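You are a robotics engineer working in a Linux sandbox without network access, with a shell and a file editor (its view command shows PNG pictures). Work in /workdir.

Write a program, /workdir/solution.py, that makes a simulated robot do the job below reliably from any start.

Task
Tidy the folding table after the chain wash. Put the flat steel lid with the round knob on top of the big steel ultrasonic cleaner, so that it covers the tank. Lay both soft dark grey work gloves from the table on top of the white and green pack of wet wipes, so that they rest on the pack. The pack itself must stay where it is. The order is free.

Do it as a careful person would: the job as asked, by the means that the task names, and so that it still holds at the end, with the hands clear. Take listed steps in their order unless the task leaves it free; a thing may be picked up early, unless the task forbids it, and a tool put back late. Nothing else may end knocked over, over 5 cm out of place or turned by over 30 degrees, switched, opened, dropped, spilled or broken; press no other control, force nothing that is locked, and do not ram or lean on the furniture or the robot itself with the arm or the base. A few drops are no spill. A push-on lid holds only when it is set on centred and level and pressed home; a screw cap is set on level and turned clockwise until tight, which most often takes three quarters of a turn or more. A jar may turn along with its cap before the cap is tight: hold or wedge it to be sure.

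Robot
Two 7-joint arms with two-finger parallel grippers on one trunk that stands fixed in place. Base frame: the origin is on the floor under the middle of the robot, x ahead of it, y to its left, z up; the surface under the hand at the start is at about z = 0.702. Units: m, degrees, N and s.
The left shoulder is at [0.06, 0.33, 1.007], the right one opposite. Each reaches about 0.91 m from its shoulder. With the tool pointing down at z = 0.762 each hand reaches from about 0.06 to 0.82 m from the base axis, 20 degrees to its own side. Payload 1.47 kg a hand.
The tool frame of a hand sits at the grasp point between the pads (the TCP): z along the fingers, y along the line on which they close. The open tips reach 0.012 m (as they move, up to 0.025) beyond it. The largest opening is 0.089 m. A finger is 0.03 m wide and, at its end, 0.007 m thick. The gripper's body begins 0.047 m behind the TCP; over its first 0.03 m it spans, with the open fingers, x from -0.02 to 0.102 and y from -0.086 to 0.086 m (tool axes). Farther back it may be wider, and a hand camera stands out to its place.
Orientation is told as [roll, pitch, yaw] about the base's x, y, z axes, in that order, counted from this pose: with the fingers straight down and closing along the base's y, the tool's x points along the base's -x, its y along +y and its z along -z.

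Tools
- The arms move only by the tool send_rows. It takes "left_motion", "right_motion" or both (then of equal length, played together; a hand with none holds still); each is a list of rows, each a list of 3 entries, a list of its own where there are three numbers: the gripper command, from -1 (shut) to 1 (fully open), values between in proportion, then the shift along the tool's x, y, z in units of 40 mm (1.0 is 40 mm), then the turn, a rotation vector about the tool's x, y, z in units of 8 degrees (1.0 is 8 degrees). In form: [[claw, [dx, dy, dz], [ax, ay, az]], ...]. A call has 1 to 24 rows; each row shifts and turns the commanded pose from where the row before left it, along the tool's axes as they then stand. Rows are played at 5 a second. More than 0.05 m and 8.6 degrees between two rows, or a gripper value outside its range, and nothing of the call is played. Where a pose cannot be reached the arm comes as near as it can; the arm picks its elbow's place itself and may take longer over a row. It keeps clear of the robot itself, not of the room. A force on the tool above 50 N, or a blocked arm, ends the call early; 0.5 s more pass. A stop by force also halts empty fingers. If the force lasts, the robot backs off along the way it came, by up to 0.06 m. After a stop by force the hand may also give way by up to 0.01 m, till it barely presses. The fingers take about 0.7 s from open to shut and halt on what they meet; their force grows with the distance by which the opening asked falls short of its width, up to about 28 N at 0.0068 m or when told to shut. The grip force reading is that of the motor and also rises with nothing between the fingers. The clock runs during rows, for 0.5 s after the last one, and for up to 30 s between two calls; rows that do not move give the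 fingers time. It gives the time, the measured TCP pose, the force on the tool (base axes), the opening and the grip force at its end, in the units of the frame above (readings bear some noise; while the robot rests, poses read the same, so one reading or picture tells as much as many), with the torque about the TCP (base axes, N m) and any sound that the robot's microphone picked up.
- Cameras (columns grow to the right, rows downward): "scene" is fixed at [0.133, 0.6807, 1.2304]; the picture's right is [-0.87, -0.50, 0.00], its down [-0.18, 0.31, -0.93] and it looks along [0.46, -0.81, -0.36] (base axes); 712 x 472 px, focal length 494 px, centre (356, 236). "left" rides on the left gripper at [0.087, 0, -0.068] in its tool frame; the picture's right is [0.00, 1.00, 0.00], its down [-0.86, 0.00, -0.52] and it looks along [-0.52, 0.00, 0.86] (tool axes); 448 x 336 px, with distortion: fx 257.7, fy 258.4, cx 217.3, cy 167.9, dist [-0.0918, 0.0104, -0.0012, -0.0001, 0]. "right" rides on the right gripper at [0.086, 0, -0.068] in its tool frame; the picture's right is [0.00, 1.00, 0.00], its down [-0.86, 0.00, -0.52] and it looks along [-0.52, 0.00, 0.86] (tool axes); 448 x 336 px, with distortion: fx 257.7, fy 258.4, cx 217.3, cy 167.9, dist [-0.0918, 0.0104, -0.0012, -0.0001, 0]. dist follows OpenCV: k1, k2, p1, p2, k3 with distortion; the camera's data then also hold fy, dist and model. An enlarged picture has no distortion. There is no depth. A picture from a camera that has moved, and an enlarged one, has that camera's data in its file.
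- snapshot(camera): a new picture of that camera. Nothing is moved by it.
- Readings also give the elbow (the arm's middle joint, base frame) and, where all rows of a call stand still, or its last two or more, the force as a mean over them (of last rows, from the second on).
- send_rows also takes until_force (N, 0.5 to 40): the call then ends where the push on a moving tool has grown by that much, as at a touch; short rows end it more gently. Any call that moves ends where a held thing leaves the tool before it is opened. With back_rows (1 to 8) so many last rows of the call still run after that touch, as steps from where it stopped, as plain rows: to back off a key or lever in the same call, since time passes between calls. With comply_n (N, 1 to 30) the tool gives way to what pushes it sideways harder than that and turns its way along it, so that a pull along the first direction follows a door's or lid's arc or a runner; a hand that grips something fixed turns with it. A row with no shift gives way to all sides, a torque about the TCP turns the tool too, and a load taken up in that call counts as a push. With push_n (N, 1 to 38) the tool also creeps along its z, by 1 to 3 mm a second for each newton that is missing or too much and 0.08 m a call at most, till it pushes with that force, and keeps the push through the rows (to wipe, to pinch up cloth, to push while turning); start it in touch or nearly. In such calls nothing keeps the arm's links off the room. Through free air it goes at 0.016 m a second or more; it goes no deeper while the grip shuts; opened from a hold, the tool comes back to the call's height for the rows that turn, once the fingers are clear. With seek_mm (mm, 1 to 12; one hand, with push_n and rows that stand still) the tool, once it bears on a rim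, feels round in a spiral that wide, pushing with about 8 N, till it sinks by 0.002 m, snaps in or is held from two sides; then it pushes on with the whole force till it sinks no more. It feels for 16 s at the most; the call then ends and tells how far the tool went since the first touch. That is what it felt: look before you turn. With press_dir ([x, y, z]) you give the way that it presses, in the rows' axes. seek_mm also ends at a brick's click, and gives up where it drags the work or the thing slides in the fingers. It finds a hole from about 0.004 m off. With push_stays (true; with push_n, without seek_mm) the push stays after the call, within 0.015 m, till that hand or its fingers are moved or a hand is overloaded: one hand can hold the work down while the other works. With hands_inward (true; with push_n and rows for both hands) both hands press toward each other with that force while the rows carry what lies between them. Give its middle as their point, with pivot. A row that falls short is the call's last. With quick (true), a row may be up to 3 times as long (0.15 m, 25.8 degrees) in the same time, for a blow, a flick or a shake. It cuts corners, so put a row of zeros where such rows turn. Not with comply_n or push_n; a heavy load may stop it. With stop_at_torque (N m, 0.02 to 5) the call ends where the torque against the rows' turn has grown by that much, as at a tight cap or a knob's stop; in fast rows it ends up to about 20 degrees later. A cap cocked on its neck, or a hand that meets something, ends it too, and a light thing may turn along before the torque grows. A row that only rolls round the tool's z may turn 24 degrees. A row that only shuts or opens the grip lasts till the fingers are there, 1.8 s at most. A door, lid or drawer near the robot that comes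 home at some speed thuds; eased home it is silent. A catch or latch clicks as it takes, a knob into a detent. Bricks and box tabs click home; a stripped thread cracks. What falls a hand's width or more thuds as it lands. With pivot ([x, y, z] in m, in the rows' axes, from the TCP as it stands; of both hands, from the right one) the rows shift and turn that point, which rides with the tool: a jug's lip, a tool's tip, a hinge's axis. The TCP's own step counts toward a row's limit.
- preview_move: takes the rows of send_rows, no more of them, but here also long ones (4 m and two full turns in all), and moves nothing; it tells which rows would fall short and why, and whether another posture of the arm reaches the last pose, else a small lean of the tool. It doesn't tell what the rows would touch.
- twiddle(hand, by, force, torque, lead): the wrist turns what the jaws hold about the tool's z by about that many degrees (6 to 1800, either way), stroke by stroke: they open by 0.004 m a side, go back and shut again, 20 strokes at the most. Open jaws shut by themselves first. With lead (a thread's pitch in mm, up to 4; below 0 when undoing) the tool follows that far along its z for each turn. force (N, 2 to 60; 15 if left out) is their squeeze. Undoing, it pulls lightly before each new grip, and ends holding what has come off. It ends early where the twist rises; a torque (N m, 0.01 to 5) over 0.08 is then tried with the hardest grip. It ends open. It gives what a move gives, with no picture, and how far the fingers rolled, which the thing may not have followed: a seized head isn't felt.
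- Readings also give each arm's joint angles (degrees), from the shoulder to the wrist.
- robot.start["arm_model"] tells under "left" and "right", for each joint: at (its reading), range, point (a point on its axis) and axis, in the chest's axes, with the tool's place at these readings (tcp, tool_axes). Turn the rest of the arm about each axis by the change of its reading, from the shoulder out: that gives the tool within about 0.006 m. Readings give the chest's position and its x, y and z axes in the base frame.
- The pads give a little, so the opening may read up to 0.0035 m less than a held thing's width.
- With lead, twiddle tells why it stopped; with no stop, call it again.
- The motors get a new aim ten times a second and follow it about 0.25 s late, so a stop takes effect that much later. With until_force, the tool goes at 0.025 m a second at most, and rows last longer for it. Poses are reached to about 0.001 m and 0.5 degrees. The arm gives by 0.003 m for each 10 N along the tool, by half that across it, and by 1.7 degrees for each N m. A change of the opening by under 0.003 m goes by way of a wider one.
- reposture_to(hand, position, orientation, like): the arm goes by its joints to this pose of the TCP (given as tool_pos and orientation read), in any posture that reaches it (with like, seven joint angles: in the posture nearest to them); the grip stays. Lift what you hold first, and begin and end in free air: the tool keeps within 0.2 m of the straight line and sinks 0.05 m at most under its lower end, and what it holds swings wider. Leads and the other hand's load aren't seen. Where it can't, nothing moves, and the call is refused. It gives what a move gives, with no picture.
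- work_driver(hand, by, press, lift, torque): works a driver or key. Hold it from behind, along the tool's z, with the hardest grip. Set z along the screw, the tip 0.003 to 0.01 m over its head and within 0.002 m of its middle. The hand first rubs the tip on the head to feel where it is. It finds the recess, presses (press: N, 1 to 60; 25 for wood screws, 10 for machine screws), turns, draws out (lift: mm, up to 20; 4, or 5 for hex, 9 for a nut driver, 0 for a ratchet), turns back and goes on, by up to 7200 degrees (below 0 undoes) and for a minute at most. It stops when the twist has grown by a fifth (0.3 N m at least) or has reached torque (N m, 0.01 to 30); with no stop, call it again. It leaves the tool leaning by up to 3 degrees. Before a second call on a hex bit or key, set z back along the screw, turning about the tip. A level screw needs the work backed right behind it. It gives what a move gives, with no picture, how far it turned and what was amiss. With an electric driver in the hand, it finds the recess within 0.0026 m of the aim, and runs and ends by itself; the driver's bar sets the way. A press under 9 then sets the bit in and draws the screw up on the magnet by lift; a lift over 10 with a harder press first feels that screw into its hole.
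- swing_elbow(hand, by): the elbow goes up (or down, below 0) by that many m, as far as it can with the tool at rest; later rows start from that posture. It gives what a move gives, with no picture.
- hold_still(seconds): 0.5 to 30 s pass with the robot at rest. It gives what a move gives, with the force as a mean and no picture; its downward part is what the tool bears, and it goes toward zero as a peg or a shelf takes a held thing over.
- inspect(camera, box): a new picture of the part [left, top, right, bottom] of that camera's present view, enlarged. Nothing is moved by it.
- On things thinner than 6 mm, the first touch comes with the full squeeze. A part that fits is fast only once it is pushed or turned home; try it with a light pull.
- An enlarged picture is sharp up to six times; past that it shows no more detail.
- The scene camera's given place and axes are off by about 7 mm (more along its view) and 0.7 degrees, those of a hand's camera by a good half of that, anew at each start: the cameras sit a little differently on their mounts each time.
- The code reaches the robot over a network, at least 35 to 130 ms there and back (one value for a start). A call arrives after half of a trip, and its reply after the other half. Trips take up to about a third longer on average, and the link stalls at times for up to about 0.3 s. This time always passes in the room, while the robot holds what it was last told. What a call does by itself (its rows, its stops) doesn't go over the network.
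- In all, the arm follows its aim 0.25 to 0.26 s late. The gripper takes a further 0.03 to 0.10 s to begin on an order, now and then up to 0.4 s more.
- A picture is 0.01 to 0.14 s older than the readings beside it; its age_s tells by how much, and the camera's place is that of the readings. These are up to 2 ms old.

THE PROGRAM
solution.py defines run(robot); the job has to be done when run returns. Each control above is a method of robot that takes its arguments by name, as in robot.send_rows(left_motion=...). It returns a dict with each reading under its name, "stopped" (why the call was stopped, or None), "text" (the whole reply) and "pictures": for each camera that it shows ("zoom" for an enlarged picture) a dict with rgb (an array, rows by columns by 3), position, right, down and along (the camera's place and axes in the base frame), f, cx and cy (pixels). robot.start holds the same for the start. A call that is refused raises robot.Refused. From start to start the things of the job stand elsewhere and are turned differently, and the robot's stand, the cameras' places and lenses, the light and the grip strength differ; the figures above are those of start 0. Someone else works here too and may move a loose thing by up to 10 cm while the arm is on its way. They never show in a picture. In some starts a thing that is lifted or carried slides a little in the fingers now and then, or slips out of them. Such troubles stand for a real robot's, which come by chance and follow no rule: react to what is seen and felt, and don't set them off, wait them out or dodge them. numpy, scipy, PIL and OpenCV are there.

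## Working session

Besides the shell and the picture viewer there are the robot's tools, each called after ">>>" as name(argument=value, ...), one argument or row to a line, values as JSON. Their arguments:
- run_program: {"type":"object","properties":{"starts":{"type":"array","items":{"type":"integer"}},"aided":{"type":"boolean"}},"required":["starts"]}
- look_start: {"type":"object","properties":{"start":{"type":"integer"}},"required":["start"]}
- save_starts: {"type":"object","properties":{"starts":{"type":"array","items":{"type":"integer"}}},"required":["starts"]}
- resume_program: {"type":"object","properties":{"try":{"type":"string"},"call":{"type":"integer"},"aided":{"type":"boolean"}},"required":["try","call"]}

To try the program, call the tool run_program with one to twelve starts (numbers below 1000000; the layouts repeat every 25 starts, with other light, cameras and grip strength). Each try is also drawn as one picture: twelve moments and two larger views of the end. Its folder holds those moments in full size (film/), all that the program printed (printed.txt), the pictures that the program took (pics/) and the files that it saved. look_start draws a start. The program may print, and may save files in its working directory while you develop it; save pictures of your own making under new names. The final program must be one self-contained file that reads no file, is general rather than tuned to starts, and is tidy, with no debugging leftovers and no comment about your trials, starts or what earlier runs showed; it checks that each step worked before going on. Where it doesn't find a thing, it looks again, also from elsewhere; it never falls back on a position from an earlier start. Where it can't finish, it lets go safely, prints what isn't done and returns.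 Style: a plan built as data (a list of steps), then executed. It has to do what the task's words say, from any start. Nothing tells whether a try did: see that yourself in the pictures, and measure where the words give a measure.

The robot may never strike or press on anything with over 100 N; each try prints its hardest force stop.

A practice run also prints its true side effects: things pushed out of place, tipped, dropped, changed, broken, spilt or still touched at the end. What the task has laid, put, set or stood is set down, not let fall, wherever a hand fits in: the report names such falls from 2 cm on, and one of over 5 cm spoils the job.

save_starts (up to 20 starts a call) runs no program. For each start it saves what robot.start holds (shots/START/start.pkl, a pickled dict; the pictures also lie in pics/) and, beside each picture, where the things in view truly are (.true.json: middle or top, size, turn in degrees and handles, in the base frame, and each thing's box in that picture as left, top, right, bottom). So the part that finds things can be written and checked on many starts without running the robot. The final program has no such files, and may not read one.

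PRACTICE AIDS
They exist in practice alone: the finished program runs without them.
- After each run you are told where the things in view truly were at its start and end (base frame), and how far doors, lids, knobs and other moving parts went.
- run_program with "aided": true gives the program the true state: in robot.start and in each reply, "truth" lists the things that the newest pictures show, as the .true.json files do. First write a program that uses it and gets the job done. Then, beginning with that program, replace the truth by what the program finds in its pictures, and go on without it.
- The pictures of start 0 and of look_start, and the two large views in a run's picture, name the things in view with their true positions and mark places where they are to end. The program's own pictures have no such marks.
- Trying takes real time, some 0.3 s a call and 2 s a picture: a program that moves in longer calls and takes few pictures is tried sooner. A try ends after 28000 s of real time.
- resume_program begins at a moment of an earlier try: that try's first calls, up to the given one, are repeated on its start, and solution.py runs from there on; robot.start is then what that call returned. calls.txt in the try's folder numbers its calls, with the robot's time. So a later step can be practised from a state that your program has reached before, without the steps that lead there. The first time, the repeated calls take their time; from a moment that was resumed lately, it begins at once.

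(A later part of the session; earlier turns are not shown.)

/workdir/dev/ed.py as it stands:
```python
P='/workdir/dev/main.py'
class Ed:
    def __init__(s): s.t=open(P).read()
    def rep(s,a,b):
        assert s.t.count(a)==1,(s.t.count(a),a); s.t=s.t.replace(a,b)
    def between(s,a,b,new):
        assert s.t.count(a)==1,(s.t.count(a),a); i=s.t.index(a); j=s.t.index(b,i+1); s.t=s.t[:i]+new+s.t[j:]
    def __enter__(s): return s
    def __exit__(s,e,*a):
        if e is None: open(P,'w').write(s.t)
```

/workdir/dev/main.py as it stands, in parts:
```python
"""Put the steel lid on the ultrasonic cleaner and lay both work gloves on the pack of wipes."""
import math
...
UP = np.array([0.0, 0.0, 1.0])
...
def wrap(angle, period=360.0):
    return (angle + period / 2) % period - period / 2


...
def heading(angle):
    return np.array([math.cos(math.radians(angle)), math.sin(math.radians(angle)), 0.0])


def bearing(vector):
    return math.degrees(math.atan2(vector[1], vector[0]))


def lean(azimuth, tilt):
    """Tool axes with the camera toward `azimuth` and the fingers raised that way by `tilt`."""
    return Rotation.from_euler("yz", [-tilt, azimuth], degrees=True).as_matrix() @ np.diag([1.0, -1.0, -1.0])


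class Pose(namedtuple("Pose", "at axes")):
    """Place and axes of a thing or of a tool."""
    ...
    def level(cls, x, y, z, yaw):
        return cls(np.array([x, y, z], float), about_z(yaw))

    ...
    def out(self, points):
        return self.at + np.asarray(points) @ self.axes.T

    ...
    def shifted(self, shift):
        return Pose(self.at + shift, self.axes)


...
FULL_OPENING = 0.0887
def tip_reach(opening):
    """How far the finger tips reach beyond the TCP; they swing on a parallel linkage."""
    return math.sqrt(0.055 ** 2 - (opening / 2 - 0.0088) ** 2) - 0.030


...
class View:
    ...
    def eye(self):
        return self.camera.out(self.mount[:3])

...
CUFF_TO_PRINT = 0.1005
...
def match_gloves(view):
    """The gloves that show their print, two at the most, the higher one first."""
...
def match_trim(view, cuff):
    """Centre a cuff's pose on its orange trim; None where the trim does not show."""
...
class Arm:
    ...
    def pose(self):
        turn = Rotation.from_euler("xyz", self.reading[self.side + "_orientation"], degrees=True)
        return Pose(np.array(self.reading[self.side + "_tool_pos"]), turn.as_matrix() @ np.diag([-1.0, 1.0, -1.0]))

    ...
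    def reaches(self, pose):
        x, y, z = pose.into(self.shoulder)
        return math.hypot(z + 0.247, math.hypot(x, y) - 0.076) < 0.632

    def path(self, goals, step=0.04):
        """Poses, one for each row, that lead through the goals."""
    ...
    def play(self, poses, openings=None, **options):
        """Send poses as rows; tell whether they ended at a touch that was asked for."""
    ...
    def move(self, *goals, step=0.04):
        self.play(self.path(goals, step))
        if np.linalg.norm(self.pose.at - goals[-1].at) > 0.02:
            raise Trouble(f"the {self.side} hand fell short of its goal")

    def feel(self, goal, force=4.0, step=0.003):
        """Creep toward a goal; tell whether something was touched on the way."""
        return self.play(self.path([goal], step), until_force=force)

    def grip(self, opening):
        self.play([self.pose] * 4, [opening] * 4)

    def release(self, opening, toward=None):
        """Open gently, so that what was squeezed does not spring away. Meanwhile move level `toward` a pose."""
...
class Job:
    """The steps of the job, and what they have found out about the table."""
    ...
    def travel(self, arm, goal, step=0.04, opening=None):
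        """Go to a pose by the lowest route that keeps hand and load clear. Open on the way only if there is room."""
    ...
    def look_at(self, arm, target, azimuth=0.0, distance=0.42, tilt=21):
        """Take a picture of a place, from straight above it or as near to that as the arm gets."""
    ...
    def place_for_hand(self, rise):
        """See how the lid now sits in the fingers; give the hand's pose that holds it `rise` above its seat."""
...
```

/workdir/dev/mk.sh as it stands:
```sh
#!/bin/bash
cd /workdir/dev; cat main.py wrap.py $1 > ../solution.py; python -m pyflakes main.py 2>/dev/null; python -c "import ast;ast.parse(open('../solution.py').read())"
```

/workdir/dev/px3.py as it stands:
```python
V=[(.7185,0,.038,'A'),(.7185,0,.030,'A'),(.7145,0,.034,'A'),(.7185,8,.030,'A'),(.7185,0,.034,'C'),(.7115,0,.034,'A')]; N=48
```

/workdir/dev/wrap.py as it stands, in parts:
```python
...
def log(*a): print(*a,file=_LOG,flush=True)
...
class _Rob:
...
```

```bash
cd /workdir/dev; python - <<'E'
from ed import Ed
with Ed() as e:
    e.rep("            if all(map(arm.reaches, route[:-1])):","            if all(arm.reaches(pose) or np.allclose(pose.at, goal.at) for pose in route):")
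    e.rep("goal = self.place_for_hand(0.055)","goal = self.place_for_hand(0.05)")
E
cat > px4.py <<'E'
def setup9(robot):
    R=_Rob(robot); j=Job(R); a=j.left
    j.rim=Pose.level(.718,-.061,.964,92); j.pot=Pose.level(.652,.208,.812,0); j.pack=Pose.level(.438,-.069,.792,-6)
    return j,a
HOME=np.array([.43,.115])
OP=[0.08, 0.072, 0.064, 0.056, 0.046, 0.035, 0.024, 0.012, 0, 0, 0]
def see(j,a,near):
    v=j.look_at(a,near.out([-.045,0,0]),near.yaw,.23,2); g=match_gloves(v)[0]
    g=Pose(v.eye+(g.at-v.eye)*(.735-v.eye[2])/(g.at[2]-v.eye[2]),g.axes)
    c=Pose(g.out([-CUFF_TO_PRINT,0,0]),g.axes); return g,match_trim(v,c) or c
def drag(j,a,c,shift):
    P=Pose(c.out([.06,0,0])-tip_reach(0)*-UP,lean(c.yaw,0)); a.grip(0); j.travel(a,P.shifted(.015*UP),step=.025); a.feel(P.shifted(-.012*UP),force=2,step=.001)
    h=a.pose; a.play([h,h,*a.path([h.shifted(shift)],.005)],push_n=5); a.move(a.pose.shifted(.05*UP),step=.02)
def ends(x):
    C=np.array(x['corners']); m=C[np.argsort(C[:,1])[:2]].mean(0); return m,bearing(C.mean(0)-m)+2
def test(j,a,c,tilt,dz,roll,depth,bias,rng):
    gs=lambda: sorted([t for t in a.reading['truth'] if t['name']=='work glove'],key=lambda t:-t['centre'][2])
    ax=c.axes@Rotation.from_euler('x',-roll*bias,degrees=True).as_matrix()@lean(0,tilt); tips=c.out([depth,0,0]); tips[2]=.7185+dz+.014*math.sin(math.radians(abs(tilt)))
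    G=Pose(tips-tip_reach(FULL_OPENING)*ax[:,2],ax); j.travel(a,G.shifted(.025*UP),step=.025,opening=FULL_OPENING); t=a.feel(G,force=2.5,step=.002); s=a.pose
    g0=gs(); off=None
    if len(g0)==2: d=np.array(g0[1]['centre'])-g0[0]['centre']; off=(round(1000*d@c.axes[:,0]),round(1000*d@s.axes[:,1]),round(wrap(ends(g0[1])[1]-c.yaw)),round(g0[0]['centre'][2]*1000))
    a.play([s.shifted(s.axes@[0,bias*(FULL_OPENING-max(o,.012))/2,tip_reach(FULL_OPENING)-tip_reach(o)]) for o in OP],OP)
    w0,F=a.width,a.lift; P=a.pose; tops=[round(x['top_z']*1000) for x in gs()]; good=.0095<w0<.0168 and F<=9; after=None
    near=Pose.level(*(s.at+.065*heading(s.yaw))[:2],.735,s.yaw)
    if good:
        a.move(P.shifted(.05*UP),step=.02); after=(a.width,[round(x['top_z']*1000) for x in gs()])
        low=[x for x in gs() if x['centre'][2]<.716]; B=Pose(np.r_[s.at[:2],P.at[2]+.004],s.axes)
        if low:
            m,d=ends(low[0]); B=Pose(np.r_[(m+(depth-.008+rng.uniform(-.016,.006))*heading(d)+rng.uniform(-.02,.02)*heading(d-90))[:2],.752],lean(d+rng.uniform(-5,5),tilt)); a.move(B.shifted(.04*UP),step=.02)
        a.feel(B,force=2.5); near=Pose.level(*(a.pose.at+.065*heading(a.pose.yaw))[:2],.735,a.pose.yaw); a.release(FULL_OPENING)
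    else: a.release(FULL_OPENING,s)
    log('CYC',(tilt,round(dz*1000),roll,round(depth*1000)),bias,'off',off,'T%.0f'%((s.at[2]-G.at[2])*1000) if t else '-','dy %.0f'%(1000*.0887*s.axes[2,1]*bias),'F',F,'w',w0,tops,after,'' if good else 'BAD')
    a.move(a.pose.shifted(.05*UP),step=.02); return near
def run(robot):
    j,a=setup9(robot); near=Pose.level(.507,.2,.735,81.5); a.mount=np.array([-1.8,3.0,2.1,-9.5,-3.6,8.4])/1000; rng=np.random.default_rng(SEED)
    for k in range(N):
        try:
            g,c=see(j,a,near); d=np.r_[HOME-c.at[:2],0]
            if np.linalg.norm(d)>.035: drag(j,a,c,d); g,c=see(j,a,g.shifted(d))
            near=g; near=test(j,a,c,*V[k%len(V)],(-1,1)[(k//len(V)+k)%2],rng)
        except Exception as e: log('X',k,repr(e)[:80]); return
E
echo "V=[(9,0,0,.033),(9,-.006,0,.033),(0,-.006,0,.033),(9,-.003,6,.033)]; N=56; SEED=0" > px3.py; ./mk.sh "px4.py px3.py"; python - <<'E'
import sys; sys.path.insert(0,'/workdir/dev')
from main import *
for bias in(-1,1):
    ax=Rotation.from_euler('x',-6*bias,degrees=True).as_matrix()@lean(0,9); print(bias,'resting finger z',.044*bias*ax[2,1])
E
```

```text
-1 resting finger z 0.004599252383776752
1 resting finger z 0.004599252383776752
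```

>>> resume_program(
  try="021_start9",
  call=56,
  aided=true,
)

```text
start 9: the program ran to its end; ended at 465 s after 176 calls; force stops 0; side effects: glove is still touched; picture: runs/035_start9/film.png
truly, at the start (base frame, m): steel lid middle [0.608, -0.349, 0.716], turned -90.0 degrees; cleaner rim top [0.718, -0.061, 0.964], turned -88.0 degrees; work glove middle [0.506, 0.204, 0.726]; wet wipes pack middle [0.436, -0.07, 0.744], turned -6.0 degrees; work glove middle [0.501, 0.212, 0.71]; wipes flap middle [0.445, -0.06, 0.791], turned to -0.0 degrees (shut 0.0, open 150.0); wire dipping basket middle [0.655, 0.209, 0.97], turned -90.0 degrees; time button middle [0.635, -0.125, 0.802], slid to -0.0 (shut 0.0, open 0.002); run button middle [0.634, -0.088, 0.802], slid to -0.0 (shut 0.0, open 0.002); temperature button middle [0.632, -0.031, 0.802], slid to -0.0 (shut 0.0, open 0.002); length of bicycle chain middle [0.456, -0.2, 0.705], turned 0.0 degrees; heat button middle [0.631, 0.007, 0.802], slid to -0.0 (shut 0.0, open 0.002); three chain link middle [0.482, -0.2, 0.705], turned to -0.0 degrees (shut 0.0, open 80.0); twenty-four chain link middle [0.469, -0.247, 0.705], turned to -0.0 degrees (shut 0.0, open 80.0); five chain link middle [0.507, -0.2, 0.705], turned to -0.0 degrees (shut 0.0, open 80.0)
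truly, at the end (base frame, m): steel lid middle [0.718, -0.062, 0.977], turned 1.0 degrees; cleaner rim top [0.718, -0.061, 0.964], turned -88.0 degrees; work glove middle [0.35, 0.166, 0.737]; wet wipes pack middle [0.436, -0.07, 0.744], turned -6.0 degrees; work glove middle [0.506, 0.308, 0.709]; melter power button middle [0.572, 0.151, 0.735], slid to -0.0 (shut 0.0, open 0.002); wipes flap middle [0.445, -0.06, 0.791], turned to -0.0 degrees (shut 0.0, open 150.0); cooler button middle [0.596, 0.124, 0.733], slid to -0.0 (shut 0.0, open 0.002); hotter button middle [0.596, 0.124, 0.765], slid to -0.0 (shut 0.0, open 0.002); wax melter middle [0.664, 0.208, 0.89], turned -90.0 degrees; dome lid middle [0.655, 0.209, 0.833], turned -90.0 degrees; run button middle [0.634, -0.088, 0.802], slid to -0.0 (shut 0.0, open 0.002); length of bicycle chain middle [0.456, -0.2, 0.705], turned 0.0 degrees; wire dipping basket middle [0.655, 0.209, 0.97], turned -90.0 degrees; three chain link middle [0.482, -0.2, 0.705], turned to -0.0 degrees (shut 0.0, open 80.0); five chain link middle [0.507, -0.2, 0.705], turned to -0.0 degrees (shut 0.0, open 80.0)
truly, parts that move: wipes flap turns from 0 (shut) to 150 (open) degrees: -0 at the start, -0 to -0 on the way, -0 at the end; time button slides from 0 (shut) to 2 (open) mm: -0 at the start, -0 to -0 on the way, -0 at the end; run button slides from 0 (shut) to 2 (open) mm: -0 at the start, -0 to -0 on the way, -0 at the end; temperature button slides from 0 (shut) to 2 (open) mm: -0 at the start, -0 to -0 on the way, -0 at the end; heat button slides from 0 (shut) to 2 (open) mm: -0 at the start, -0 to -0 on the way, -0 at the end; three chain link turns from 0 (shut) to 80 (open) degrees: -0 at the start, -0 to -0 on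 the way, -0 at the end; twenty-four chain link turns from 0 (shut) to 80 (open) degrees: -0 at the start, -0 to -0 on the way, -0 at the end; five chain link turns from 0 (shut) to 80 (open) degrees: -0 at the start, -0 to -0 on the way, -0 at the end
```

```bash
cd /workdir; grep -E "^(CYC|X)" /workdir/runs/035_start9/log.txt | cut -c1-170; tail -5 runs/035_start9/log.txt | cut -c1-200; ls runs | tail
```

```text
CYC (9, 0, 0, 33) -1 off (8, -5, 4, 726) - dy 0 F 1.1 w 0.0128 [761, 720] (0.0128, [811, 720]) 
CYC (9, -6, 0, 33) 1 off (20, 14, 3, 726) - dy 0 F 1.6 w 0.0126 [761, 720] (0.0126, [810, 720]) 
CYC (0, -6, 0, 33) -1 off (30, -4, 4, 726) - dy -0 F 6.5 w 0.0141 [761, 724] (0.0132, [808, 720]) 
CYC (9, -3, 6, 33) 1 off (23, 5, -1, 726) - dy 9 F -0.9 w 0.0109 [763, 720] (0.0109, [812, 720]) 
CYC (9, 0, 0, 33) 1 off (18, 0, 5, 726) - dy 0 F 0.5 w 0.0129 [761, 720] (0.0129, [810, 720]) 
CYC (9, -6, 0, 33) -1 off (30, 11, 13, 726) - dy -0 F 1.0 w 0.012 [762, 720] (0.012, [811, 720]) 
CYC (0, -6, 0, 33) 1 off (20, -5, 2, 726) - dy -0 F 6.5 w 0.0134 [762, 735] (0.0127, [809, 720]) 
CYC (9, -3, 6, 33) -1 off (46, 35, 15, 722) - dy 9 F 0.7 w 0.0063 [757, 720] None BAD
CYC (9, 0, 0, 33) -1 off (38, 81, 6, 715) - dy -0 F 0.1 w 0.0 [730, 720] None BAD
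CYC (9, -6, 0, 33) 1 off (44, 86, 13, 712) - dy 0 F 10.5 w 0.0014 [757, 720] None BAD
CYC (0, -6, 0, 33) -1 off (40, 86, 8, 712) - dy -0 F 5.2 w 0.0047 [738, 720] None BAD
CYC (9, -3, 6, 33) 1 off (70, 120, 2, 709) - dy 9 F 0.1 w 0.0 [720, 720] None BAD
CYC (9, 0, 0, 33) 1 off (18, 172, -18, 709) - dy 0 F 0.0 w 0.0 [720, 720] None BAD
X 13 Trouble('stopped in row 10 (left hand): the held thing left the tool; the comman
  pic 22 look_at 
  travel 6 t 458.5 [416.0, 145.0, 751.8] [-0.2, 9.2, -54.7] F [-0.7, 0.0, 0.8] w 0.0888  
   13 t 461.7 [416.7, 143.7, 726.3] [-0.2, 9.2, -54.4] F [0.4, -0.8, -0.4] w 0.0888  
   11 t 465.0 [390.7, 117.8, 745.6] [0.5, 8.4, -54.0] F [1.0, 0.3, 5.5] w 0.0 stopped in row 10 (left hand): the held thing left the tool; the commanded pose is now the [('gl', [350, 166, 737], 0.801)
X 13 Trouble('stopped in row 10 (left hand): the held thing left the tool; the comman
033_start109
033_start110
033_start114
034_start107
034_start117
034_start122
034_start132
034_start147
034_start7
035_start9
```

```bash
cd /workdir/dev; cat main.py | sed -n 1,420p
```

```text
"""Put the steel lid on the ultrasonic cleaner and lay both work gloves on the pack of wipes."""
import math
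from collections import namedtuple
from functools import partial
from itertools import product

import cv2
import numpy as np
from scipy.ndimage import map_coordinates
from scipy.optimize import least_squares, minimize
from scipy.spatial.transform import Rotation
from scipy.special import expit

UP = np.array([0.0, 0.0, 1.0])
TABLE_Z = 0.702


# ------------------------------------------------------------------ geometry

def wrap(angle, period=360.0):
    return (angle + period / 2) % period - period / 2


def about_z(angle):
    return Rotation.from_euler("z", angle, degrees=True).as_matrix()


def heading(angle):
    return np.array([math.cos(math.radians(angle)), math.sin(math.radians(angle)), 0.0])


def bearing(vector):
    return math.degrees(math.atan2(vector[1], vector[0]))


def lean(azimuth, tilt):
    """Tool axes with the camera toward `azimuth` and the fingers raised that way by `tilt`."""
    return Rotation.from_euler("yz", [-tilt, azimuth], degrees=True).as_matrix() @ np.diag([1.0, -1.0, -1.0])


class Pose(namedtuple("Pose", "at axes")):
    """Place and axes of a thing or of a tool."""

    @classmethod
    def level(cls, x, y, z, yaw):
        return cls(np.array([x, y, z], float), about_z(yaw))

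    @property
    def yaw(self):
        return bearing(self.axes[:, 0])

    @property
    def slope(self):
        return math.degrees(math.acos(min(1.0, self.axes[2, 2])))

    def out(self, points):
        return self.at + np.asarray(points) @ self.axes.T

    def into(self, points):
        return (np.asarray(points) - self.at) @ self.axes

    def carrying(self, inner):
        return Pose(self.out(inner.at), self.axes @ inner.axes)

    def inverse(self):
        return Pose(self.into(np.zeros(3)), self.axes.T)

    def nudged(self, step):
        """Shifted by step[:3] and turned by the rotation vector step[3:], in base axes."""
        return Pose(self.at + step[:3], Rotation.from_rotvec(step[3:]).as_matrix() @ self.axes)

    def shifted(self, shift):
        return Pose(self.at + shift, self.axes)


# ------------------------------------------------------------------- gripper

FULL_OPENING = 0.0887


def tip_reach(opening):
    """How far the finger tips reach beyond the TCP; they swing on a parallel linkage."""
    return math.sqrt(0.055 ** 2 - (opening / 2 - 0.0088) ** 2) - 0.030


def finger_points(opening, side):
    """Points along the edges of one finger and its linkage, in tool axes."""
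    tip, inner = tip_reach(opening), opening / 2
    profile = np.array([(inner, tip), (inner + 0.007, tip), (inner + 0.036, tip - 0.061),
                        (max(inner + 0.042, 0.06), -0.07), (inner, -0.07), (inner, tip)])
    outline = np.linspace(profile[:-1], profile[1:], 8, endpoint=False).reshape(-1, 2)
    return np.array([(x, side * y, z) for x in (-0.015, 0.015) for y, z in outline])


def hand_points(opening):
    """Points on the skin of fingers, camera, gripper body and wrist, in tool axes."""
    slabs = [(-0.02, 0.02, 0.04, -0.047), (0.07, 0.102, 0.02, -0.047), (0.02, 0.102, 0.02, -0.08),
             (-0.07, 0.02, 0.03, -0.082), (-0.07, 0.07, 0.045, -0.14),
             (-0.055, 0.055, 0.055, -0.2), (-0.055, 0.055, 0.055, -0.28)]
    body = [(x, y, z) for back, front, half, z in slabs
            for x in np.linspace(back, front, 5) for y in np.linspace(-half, half, 5)]
    return np.vstack([finger_points(opening, -1), finger_points(opening, 1), body])


# -------------------------------------------------------------------- vision

class View:
    """One picture of a hand camera. `mount` is that camera's shift and turn on its seat."""

    def __init__(self, picture, tool, opening, mount):
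        self.rgb = np.asarray(picture["rgb"], np.float32)
        self.grey = cv2.GaussianBlur(self.rgb.mean(axis=2), (0, 0), 0.6)
        self.camera = Pose(np.array(picture["position"]),
                           np.array([picture["right"], picture["down"], picture["along"]]).T)
        self.focal = np.array([picture["f"], picture["fy"]])
        self.centre = np.array([picture["cx"], picture["cy"]])
        self.dist = np.array(picture["dist"])
        self.mount = mount
        self.clear = np.ones(self.grey.shape, np.uint8)
        for side in (-1, 1):
            outline = cv2.convexHull(self.pixels(tool.out(finger_points(opening, side))).astype(np.int32))
            cv2.fillConvexPoly(self.clear, outline, 0)
        self.clear = cv2.erode(self.clear, np.ones((13, 13), np.uint8))
        self.clear[:2] = self.clear[-2:] = self.clear[:, :2] = self.clear[:, -2:] = 0

    def pixels(self, points, mount=None):
        mount = self.mount if mount is None else mount
        local = self.camera.into(points) - mount[:3]
        local = local - np.cross(mount[3:], local)
        x, y = np.moveaxis(np.clip(local[..., :2] / np.maximum(local[..., 2:], 1e-3), -1.5, 1.5), -1, 0)
        k1, k2, p1, p2, k3 = self.dist
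        r2 = x * x + y * y
        radial = 1 + r2 * (k1 + r2 * (k2 + r2 * k3))
        bent = [x * radial + 2 * p1 * x * y + p2 * (r2 + 2 * x * x),
                y * radial + p1 * (r2 + 2 * y * y) + 2 * p2 * x * y]
        return self.centre + self.focal * np.stack(bent, axis=-1)

    @property
    def eye(self):
        return self.camera.out(self.mount[:3])

    def middle(self, z):
        """The point at height z in the middle of what the fingers leave free of the picture."""
        ray = self.camera.axes @ [0, -0.15, 1]
        return self.eye + ray * (z - self.eye[2]) / ray[2]

    def shows(self, pixels):
        return map_coordinates(self.clear, [pixels[..., 1], pixels[..., 0]], order=0) > 0

    def plan(self, centre, half, cell):
        """The level plane through `centre` as seen from above: colours, where it is seen, and its points."""
        steps = np.arange(-half, half + cell / 2, cell)
        points = centre + np.stack(np.broadcast_arrays(steps[:, None], steps[None, :], 0.0), axis=-1)
        pixels = self.pixels(points).astype(np.float32)
        blur = 0.4 * cell * self.focal[0] / np.linalg.norm(centre - self.eye)
        source = cv2.GaussianBlur(self.rgb, (0, 0), blur)
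        return cv2.remap(source, pixels, None, cv2.INTER_LINEAR), self.shows(pixels), points


def rectangle(length, width, z, sign, corner=0.02):
    """Edge points (x, y, z, outward normal, sign) of a rectangle; sign is that of the brightness step outward."""
    rows = []
    for side in (-1, 1):
        for t in np.linspace(-1, 1, int(length / 0.008)) * (length / 2 - corner):
            rows.append((t, side * width / 2, z, 0, side, 0, sign))
        for t in np.linspace(-1, 1, int(width / 0.008)) * (width / 2 - corner):
            rows.append((side * length / 2, t, z, side, 0, 0, sign))
    return np.array(rows)


def oval(half_x, half_y, z, sign):
    turn = np.linspace(0, 2 * np.pi, 48, endpoint=False)
    normals = np.column_stack([half_y * np.cos(turn), half_x * np.sin(turn), 0 * turn])
    normals /= np.linalg.norm(normals, axis=1, keepdims=True)
    return np.column_stack([half_x * np.cos(turn), half_y * np.sin(turn), z + 0 * turn, normals, sign + 0 * turn])


def match_stamp(layers, cell, stamp, angles):
    """Slide and turn a stamp over the layers of a plan; give the best score and its angle at every place.

    stamp(angle) gives the stamp's points and their weights, one column for each layer.
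    """
    scores = []
    for angle in angles:
        spots, weights = stamp(angle)
        cells = np.round(spots[:, :2] / cell).astype(int)
        radius = np.abs(cells).max(axis=0)
        kernel = np.zeros((*(2 * radius + 1), len(layers)), np.float32)
        np.add.at(kernel, tuple((cells + radius).T), weights)
        scores.append(sum(cv2.filter2D(layer.astype(np.float32), -1, kernel[..., k], borderType=cv2.BORDER_CONSTANT)
                          for k, layer in enumerate(layers)))
    return np.max(scores, axis=0), np.asarray(angles)[np.argmax(scores, axis=0)]


def best_match(points, scores, angles):
    peak = np.unravel_index(scores.argmax(), scores.shape)
    return float(scores[peak]), Pose.level(*points[peak], angles[peak])


def match_outline(view, edges, centre, half):
    """Rough pose of a level outline at the height of `centre`."""
    cell = 0.004
    rgb, seen, points = view.plan(centre, half, cell)
    grey = cv2.GaussianBlur(np.log(rgb.mean(axis=2) + 30), (0, 0), 0.7)
    gx, gy = np.gradient(grey)
    scale = seen / (np.hypot(gx, gy) + 0.04)

    def stamp(angle):
        turn = about_z(angle).T
        return edges[:, :3] @ turn, (edges[:, 3:6] @ turn)[:, :2] * edges[:, 6:] / len(edges)

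    return best_match(points, *match_stamp([gx * scale, gy * scale], cell, stamp, np.arange(0, 180, 2.5)))


Found = namedtuple("Found", "spots pixels normals expected")


def find_edges(view, edges, pose, span, mount=None):
    """Look up to `span` pixels to each side of an outline for the real edges."""
    pixels = view.pixels(pose.out(edges[:, :3]), mount)
    along = view.pixels(pose.out(edges[:, :3] + 1e-3 * np.cross(UP, edges[:, 3:6])), mount) - pixels
    outward = view.pixels(pose.out(edges[:, :3] + 1e-3 * edges[:, 3:6]), mount) - pixels
    along /= np.linalg.norm(along, axis=1, keepdims=True) + 1e-9
    normals = along[:, ::-1] * [1, -1]
    normals *= np.sign(np.sum(normals * outward, axis=1, keepdims=True))
    offsets = np.arange(-span - 1, span + 1.01, 0.25)
    track = pixels[:, None] + offsets[None, :, None] * normals[:, None]
    profile = sum(map_coordinates(view.grey, (track + s * along[:, None])[..., ::-1].transpose(2, 0, 1),
                                  order=1, mode="nearest") for s in (-1, 0, 1)) / 3
    step = (profile[:, 6:] - profile[:, :-6]) / 1.5 * edges[:, 6:]
    offsets = offsets[3:-3]
    crest = np.zeros(step.shape, bool)
    crest[:, 1:-1] = (step[:, 1:-1] >= step[:, :-2]) & (step[:, 1:-1] > step[:, 2:]) & (step[:, 1:-1] > 3)
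    merit = crest * np.sqrt(np.abs(step)) * np.exp(-0.5 * (offsets / span) ** 2)
    pick = merit.argmax(axis=1)
    seen = view.shows(pixels)
    good = seen & (merit.max(axis=1) > 0)
    return Found(edges[good, :3], (pixels + offsets[pick, None] * normals)[good], normals[good], int(seen.sum()))


def misfit(view, found, pose, mount=None):
    return np.sum((view.pixels(pose.out(found.spots), mount) - found.pixels) * found.normals, axis=1)


def support(view, edges, pose):
    """The share of the visible outline that lies on real edges, and the share of the outline that is visible."""
    slack = max(1.0, 0.001 * view.focal[0] / np.linalg.norm(pose.at - view.eye))
    found = find_edges(view, edges, pose, 2 * slack)
    return np.sum(np.abs(misfit(view, found, pose)) < slack) / max(found.expected, 1), found.expected / len(edges)


MOUNT_SPREAD = np.array([0.003, 0.003, 0.004, 0.006, 0.006, 0.006])
# How far a pose may be from its guess: shift in m, then turn in rad.
LEVEL = np.array([0.02, 0.02, 0.0005, 0.002, 0.002, 0.1])
FREE = np.array([0.03, 0.03, 0.03, 0.2, 0.2, 0.2])
NEAR = np.array([0.003, 0.003, 0.001, 0.005, 0.005, 0.03])
HELD = np.array([0.002, 0.002, 0.002, 0.05, 0.05, 0.05])
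KNOWN = np.array([0.0003, 0.0003, 0.0003, 0.002, 0.002, 0.002])


def fit_outline(views, edges, guess, spread=LEVEL, slack=0.008, calibrate=False):
    """Fit an outline to the edges in all views; with `calibrate` the camera's mount is fitted too."""
    mount = views[0].mount
    state = np.r_[np.zeros(6), mount / MOUNT_SPREAD] if calibrate else np.zeros(6)

    def unpack(values):
        return guess.nudged(values[:6] * spread), values[6:] * MOUNT_SPREAD if calibrate else mount

    for share in (1.0, 0.6, 0.35, 0.2):
        pose, seat = unpack(state)
        spans = [max(2.0, share * slack * view.focal[0] / np.linalg.norm(pose.at - view.eye)) for view in views]
        found = [find_edges(view, edges, pose, span, seat) for view, span in zip(views, spans)]

        def residuals(values):
            trial, trial_seat = unpack(values)
            parts = [values]
            for view, edge, span in zip(views, found, spans):
                scaled = misfit(view, edge, trial, trial_seat) / (0.3 * span)
                parts.append(0.15 * span * np.sign(scaled) * np.sqrt(np.log1p(scaled ** 2)))
            return np.concatenate(parts)

        state = least_squares(residuals, state, max_nfev=15).x
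    return unpack(state)


# ------------------------------------------------------------ the known things

FLANGE_EDGES = np.vstack([rectangle(0.3265, 0.1712, 0, -1), rectangle(0.292, 0.142, 0, 1)])
DOME_EDGES = oval(0.0265, 0.0355, -0.008, 1)
LID_EDGES = np.vstack([FLANGE_EDGES, DOME_EDGES])
LID_Z = TABLE_Z + 0.0092                    # flange of the lid as it lies on the table
KNOB = np.array([0, 0, 0.016])              # head of the knob, from the flange
KNOB_WIDTH = 0.0235
RIM_EDGES = np.vstack([rectangle(0.326, 0.180, 0, -1), rectangle(0.290, 0.143, 0, 1, corner=0.025)])
RIM_Z = TABLE_Z + 0.262
PACK_Z = TABLE_Z + 0.090                    # top of the pack's flap
PACK_HALF = np.array([0.125, 0.075])
POT_Z = TABLE_Z + 0.110                     # top of the cream pot that stands beside the gloves
CUFF_WIDTH = 0.069
CUFF_TO_PRINT = 0.1005
LEAST_LIKENESS = 0.64
GLOVE_THICKNESS = 0.0165


def grid(half_x, half_y, cell):
    x, y = np.meshgrid(np.arange(-half_x, half_x + 1e-6, cell), np.arange(-half_y, half_y + 1e-6, cell))
    return np.column_stack([x.ravel(), y.ravel(), np.zeros(x.size)])


def balanced(inside):
    """Stamp weights that give 0 on an even surface and 1 on a perfect match."""
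    return np.where(inside, 0.5 / inside.sum(), -0.5 / (~inside).sum())[:, None]


def turned(spots, weights, angle):
    return spots @ about_z(angle).T, weights


def is_green(rgb):
    red, green, blue = np.moveaxis(rgb, -1, 0)
    return (green > 1.12 * red) & (green > 1.25 * blue) & (green > 60)


def match_pack(view, centre, half):
    """The pack shows a green flap and a green band on white."""
    cell = 0.003
    rgb, seen, points = view.plan(np.r_[centre[:2], PACK_Z], half, cell)
    is_white = rgb.min(axis=2) > 165
    spots = grid(0.111, 0.066, cell)
    painted = np.all(np.abs(spots[:, :2] - [0.0085, 0.0105]) < [0.057, 0.039], axis=1) | (spots[:, 0] > 0.084)
    weights = balanced(painted)
    return best_match(points, *match_stamp([seen * (is_green(rgb) * 1.0 - is_white)], cell,
                                           partial(turned, spots, weights), np.arange(-180, 180, 3.0)))


def covered_share(view, pack):
    """How much of the pack's top is hidden under something dark; one glove hides a good half of it."""
    rgb, seen, points = view.plan(pack.at + 0.008 * UP, 0.15, 0.003)
    top = rgb[seen & np.all(np.abs(pack.into(points)[..., :2]) < PACK_HALF - 0.008, axis=2)]
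    return np.sum((top.mean(axis=1) < 135) & ~is_green(top)) / max(len(top), 1)


def match_pot(view, centre, half):
    """The pot shows a cream ring round a steel bowl. Cream is yellower than most of the picture, in any light."""
    cell = 0.002
    rgb, seen, points = view.plan(np.r_[centre[:2], POT_Z], half, cell)
    colours = view.rgb[view.clear > 0] + 8
    red, green, blue = np.moveaxis(rgb / np.median(colours / colours[:, 1:2], axis=0), -1, 0)
    is_cream = (green > 1.085 * blue) & (red > 0.98 * green) & (red < 1.15 * green) & (red > 115)
    spots = grid(0.086, 0.086, cell)
    radius = np.linalg.norm(spots, axis=1)
    ring = (radius > 0.062) & (radius < 0.086)
    return best_match(points, *match_stamp([seen * (2.0 * is_cream - 1)], cell,
                                           partial(turned, spots[ring], balanced(radius[ring] > 0.074)), [0.0]))


def print_stamp():
    """A disc of points on a glove's back, with weights of zero mean and unit length that are high on the words."""
    words = [(-0.0209, -0.0043, -0.0089, 0.0226), (-0.0209, -0.0043, -0.0237, -0.0145),
             (0.0054, 0.0218, -0.0153, 0.0153)]
    spots = grid(0.033, 0.033, 0.001)
    spots = spots[np.linalg.norm(spots, axis=1) < 0.033]
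    x, y = spots[:, 0], spots[:, 1]
    ink = sum(expit(np.array([x - x0, x1 - x, y - y0, y1 - y]) / 0.0008).prod(axis=0) for x0, x1, y0, y1 in words)
    ink -= ink.mean()
    return spots, ink / np.linalg.norm(ink)


PRINT_SPOTS, PRINT_WEIGHTS = print_stamp()
FAINT = 12.0 ** 2 * len(PRINT_SPOTS)        # contrast below which a likeness means nothing


def sample_print(view, glove, spots=PRINT_SPOTS):
    """The brightness at the stamp's points. A glove's pose is that of its print, with x toward the fingers."""
    return map_coordinates(view.grey, view.pixels(glove.out(spots)).T[::-1], order=1, mode="nearest")


def likeness(view, glove):
    grey = sample_print(view, glove)
    return grey @ PRINT_WEIGHTS / math.sqrt(grey.var() * len(grey) + FAINT)


def shows_print(view, glove, least):
    """Whether two bright lines of like brightness stand on dark cloth there."""
    grey, inked = sample_print(view, glove), PRINT_WEIGHTS > PRINT_WEIGHTS.max() / 2
    ground = np.percentile(grey[~inked], 70)
    dim, bright = sorted(grey[inked & (side * PRINT_SPOTS[:, 0] > 0)].mean() for side in (-1, 1))
    return ground < 0.75 * dim and dim - ground > 0.5 * (bright - ground) and likeness(view, glove) > least


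def has_dark_margin(view, glove):
    """Whether cloth lies all round the print. It does not where the white pack shows between a glove's fingers."""
    spots = grid(0.04, 0.033, 0.002)
    margin = sample_print(view, glove, spots[np.any(np.abs(spots[:, :2]) > [0.027, 0.028], axis=1)])
    return np.percentile(margin, 92) < 0.6 * sample_print(view, glove)[PRINT_WEIGHTS > 0].mean()


def fit_print(views, guess, tilting=False):
    """The pose near `guess` at which the print suits all views best."""
    ray = (guess.at - views[-1].eye) / (guess.at[2] - views[-1].eye[2])
    moves = np.zeros((6, 6))
    moves[:3, :3] = [[0.002, 0, 0], [0, 0.002, 0], 0.01 * ray]
    moves[3:, 3:] = [[0, 0, 0.08], [0, 0.2, 0], [0.2, 0, 0]]
    moves = moves if tilting else moves[:4]
    simplex = np.vstack([np.zeros(len(moves)), np.eye(len(moves))])
    best = minimize(lambda values: -sum(likeness(view, guess.nudged(values @ moves)) for view in views), simplex[0],
                    method="Nelder-Mead", options={"initial_simplex": simplex, "xatol": 0.03, "fatol": 2e-4})
    return guess.nudged(best.x @ moves)


def match_gloves(view):
    """The gloves that show their print, two at the most, the higher one first."""
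    cell, found = 0.002, []
    for z in TABLE_Z + 0.025, PACK_Z + 0.015:
        rgb, seen, points = view.plan(view.middle(z), np.clip(view.eye[2] - z, 0.1, 0.45), cell)
        grey = rgb.mean(axis=2)
        total, squares = (match_stamp([layer], cell, partial(turned, PRINT_SPOTS, 1.0), [0])[0]
                          for layer in (grey, grey ** 2))
        scores, angles = match_stamp([grey], cell, partial(turned, PRINT_SPOTS, PRINT_WEIGHTS[:, None]),
                                     np.arange(-180, 180, 10.0))
```

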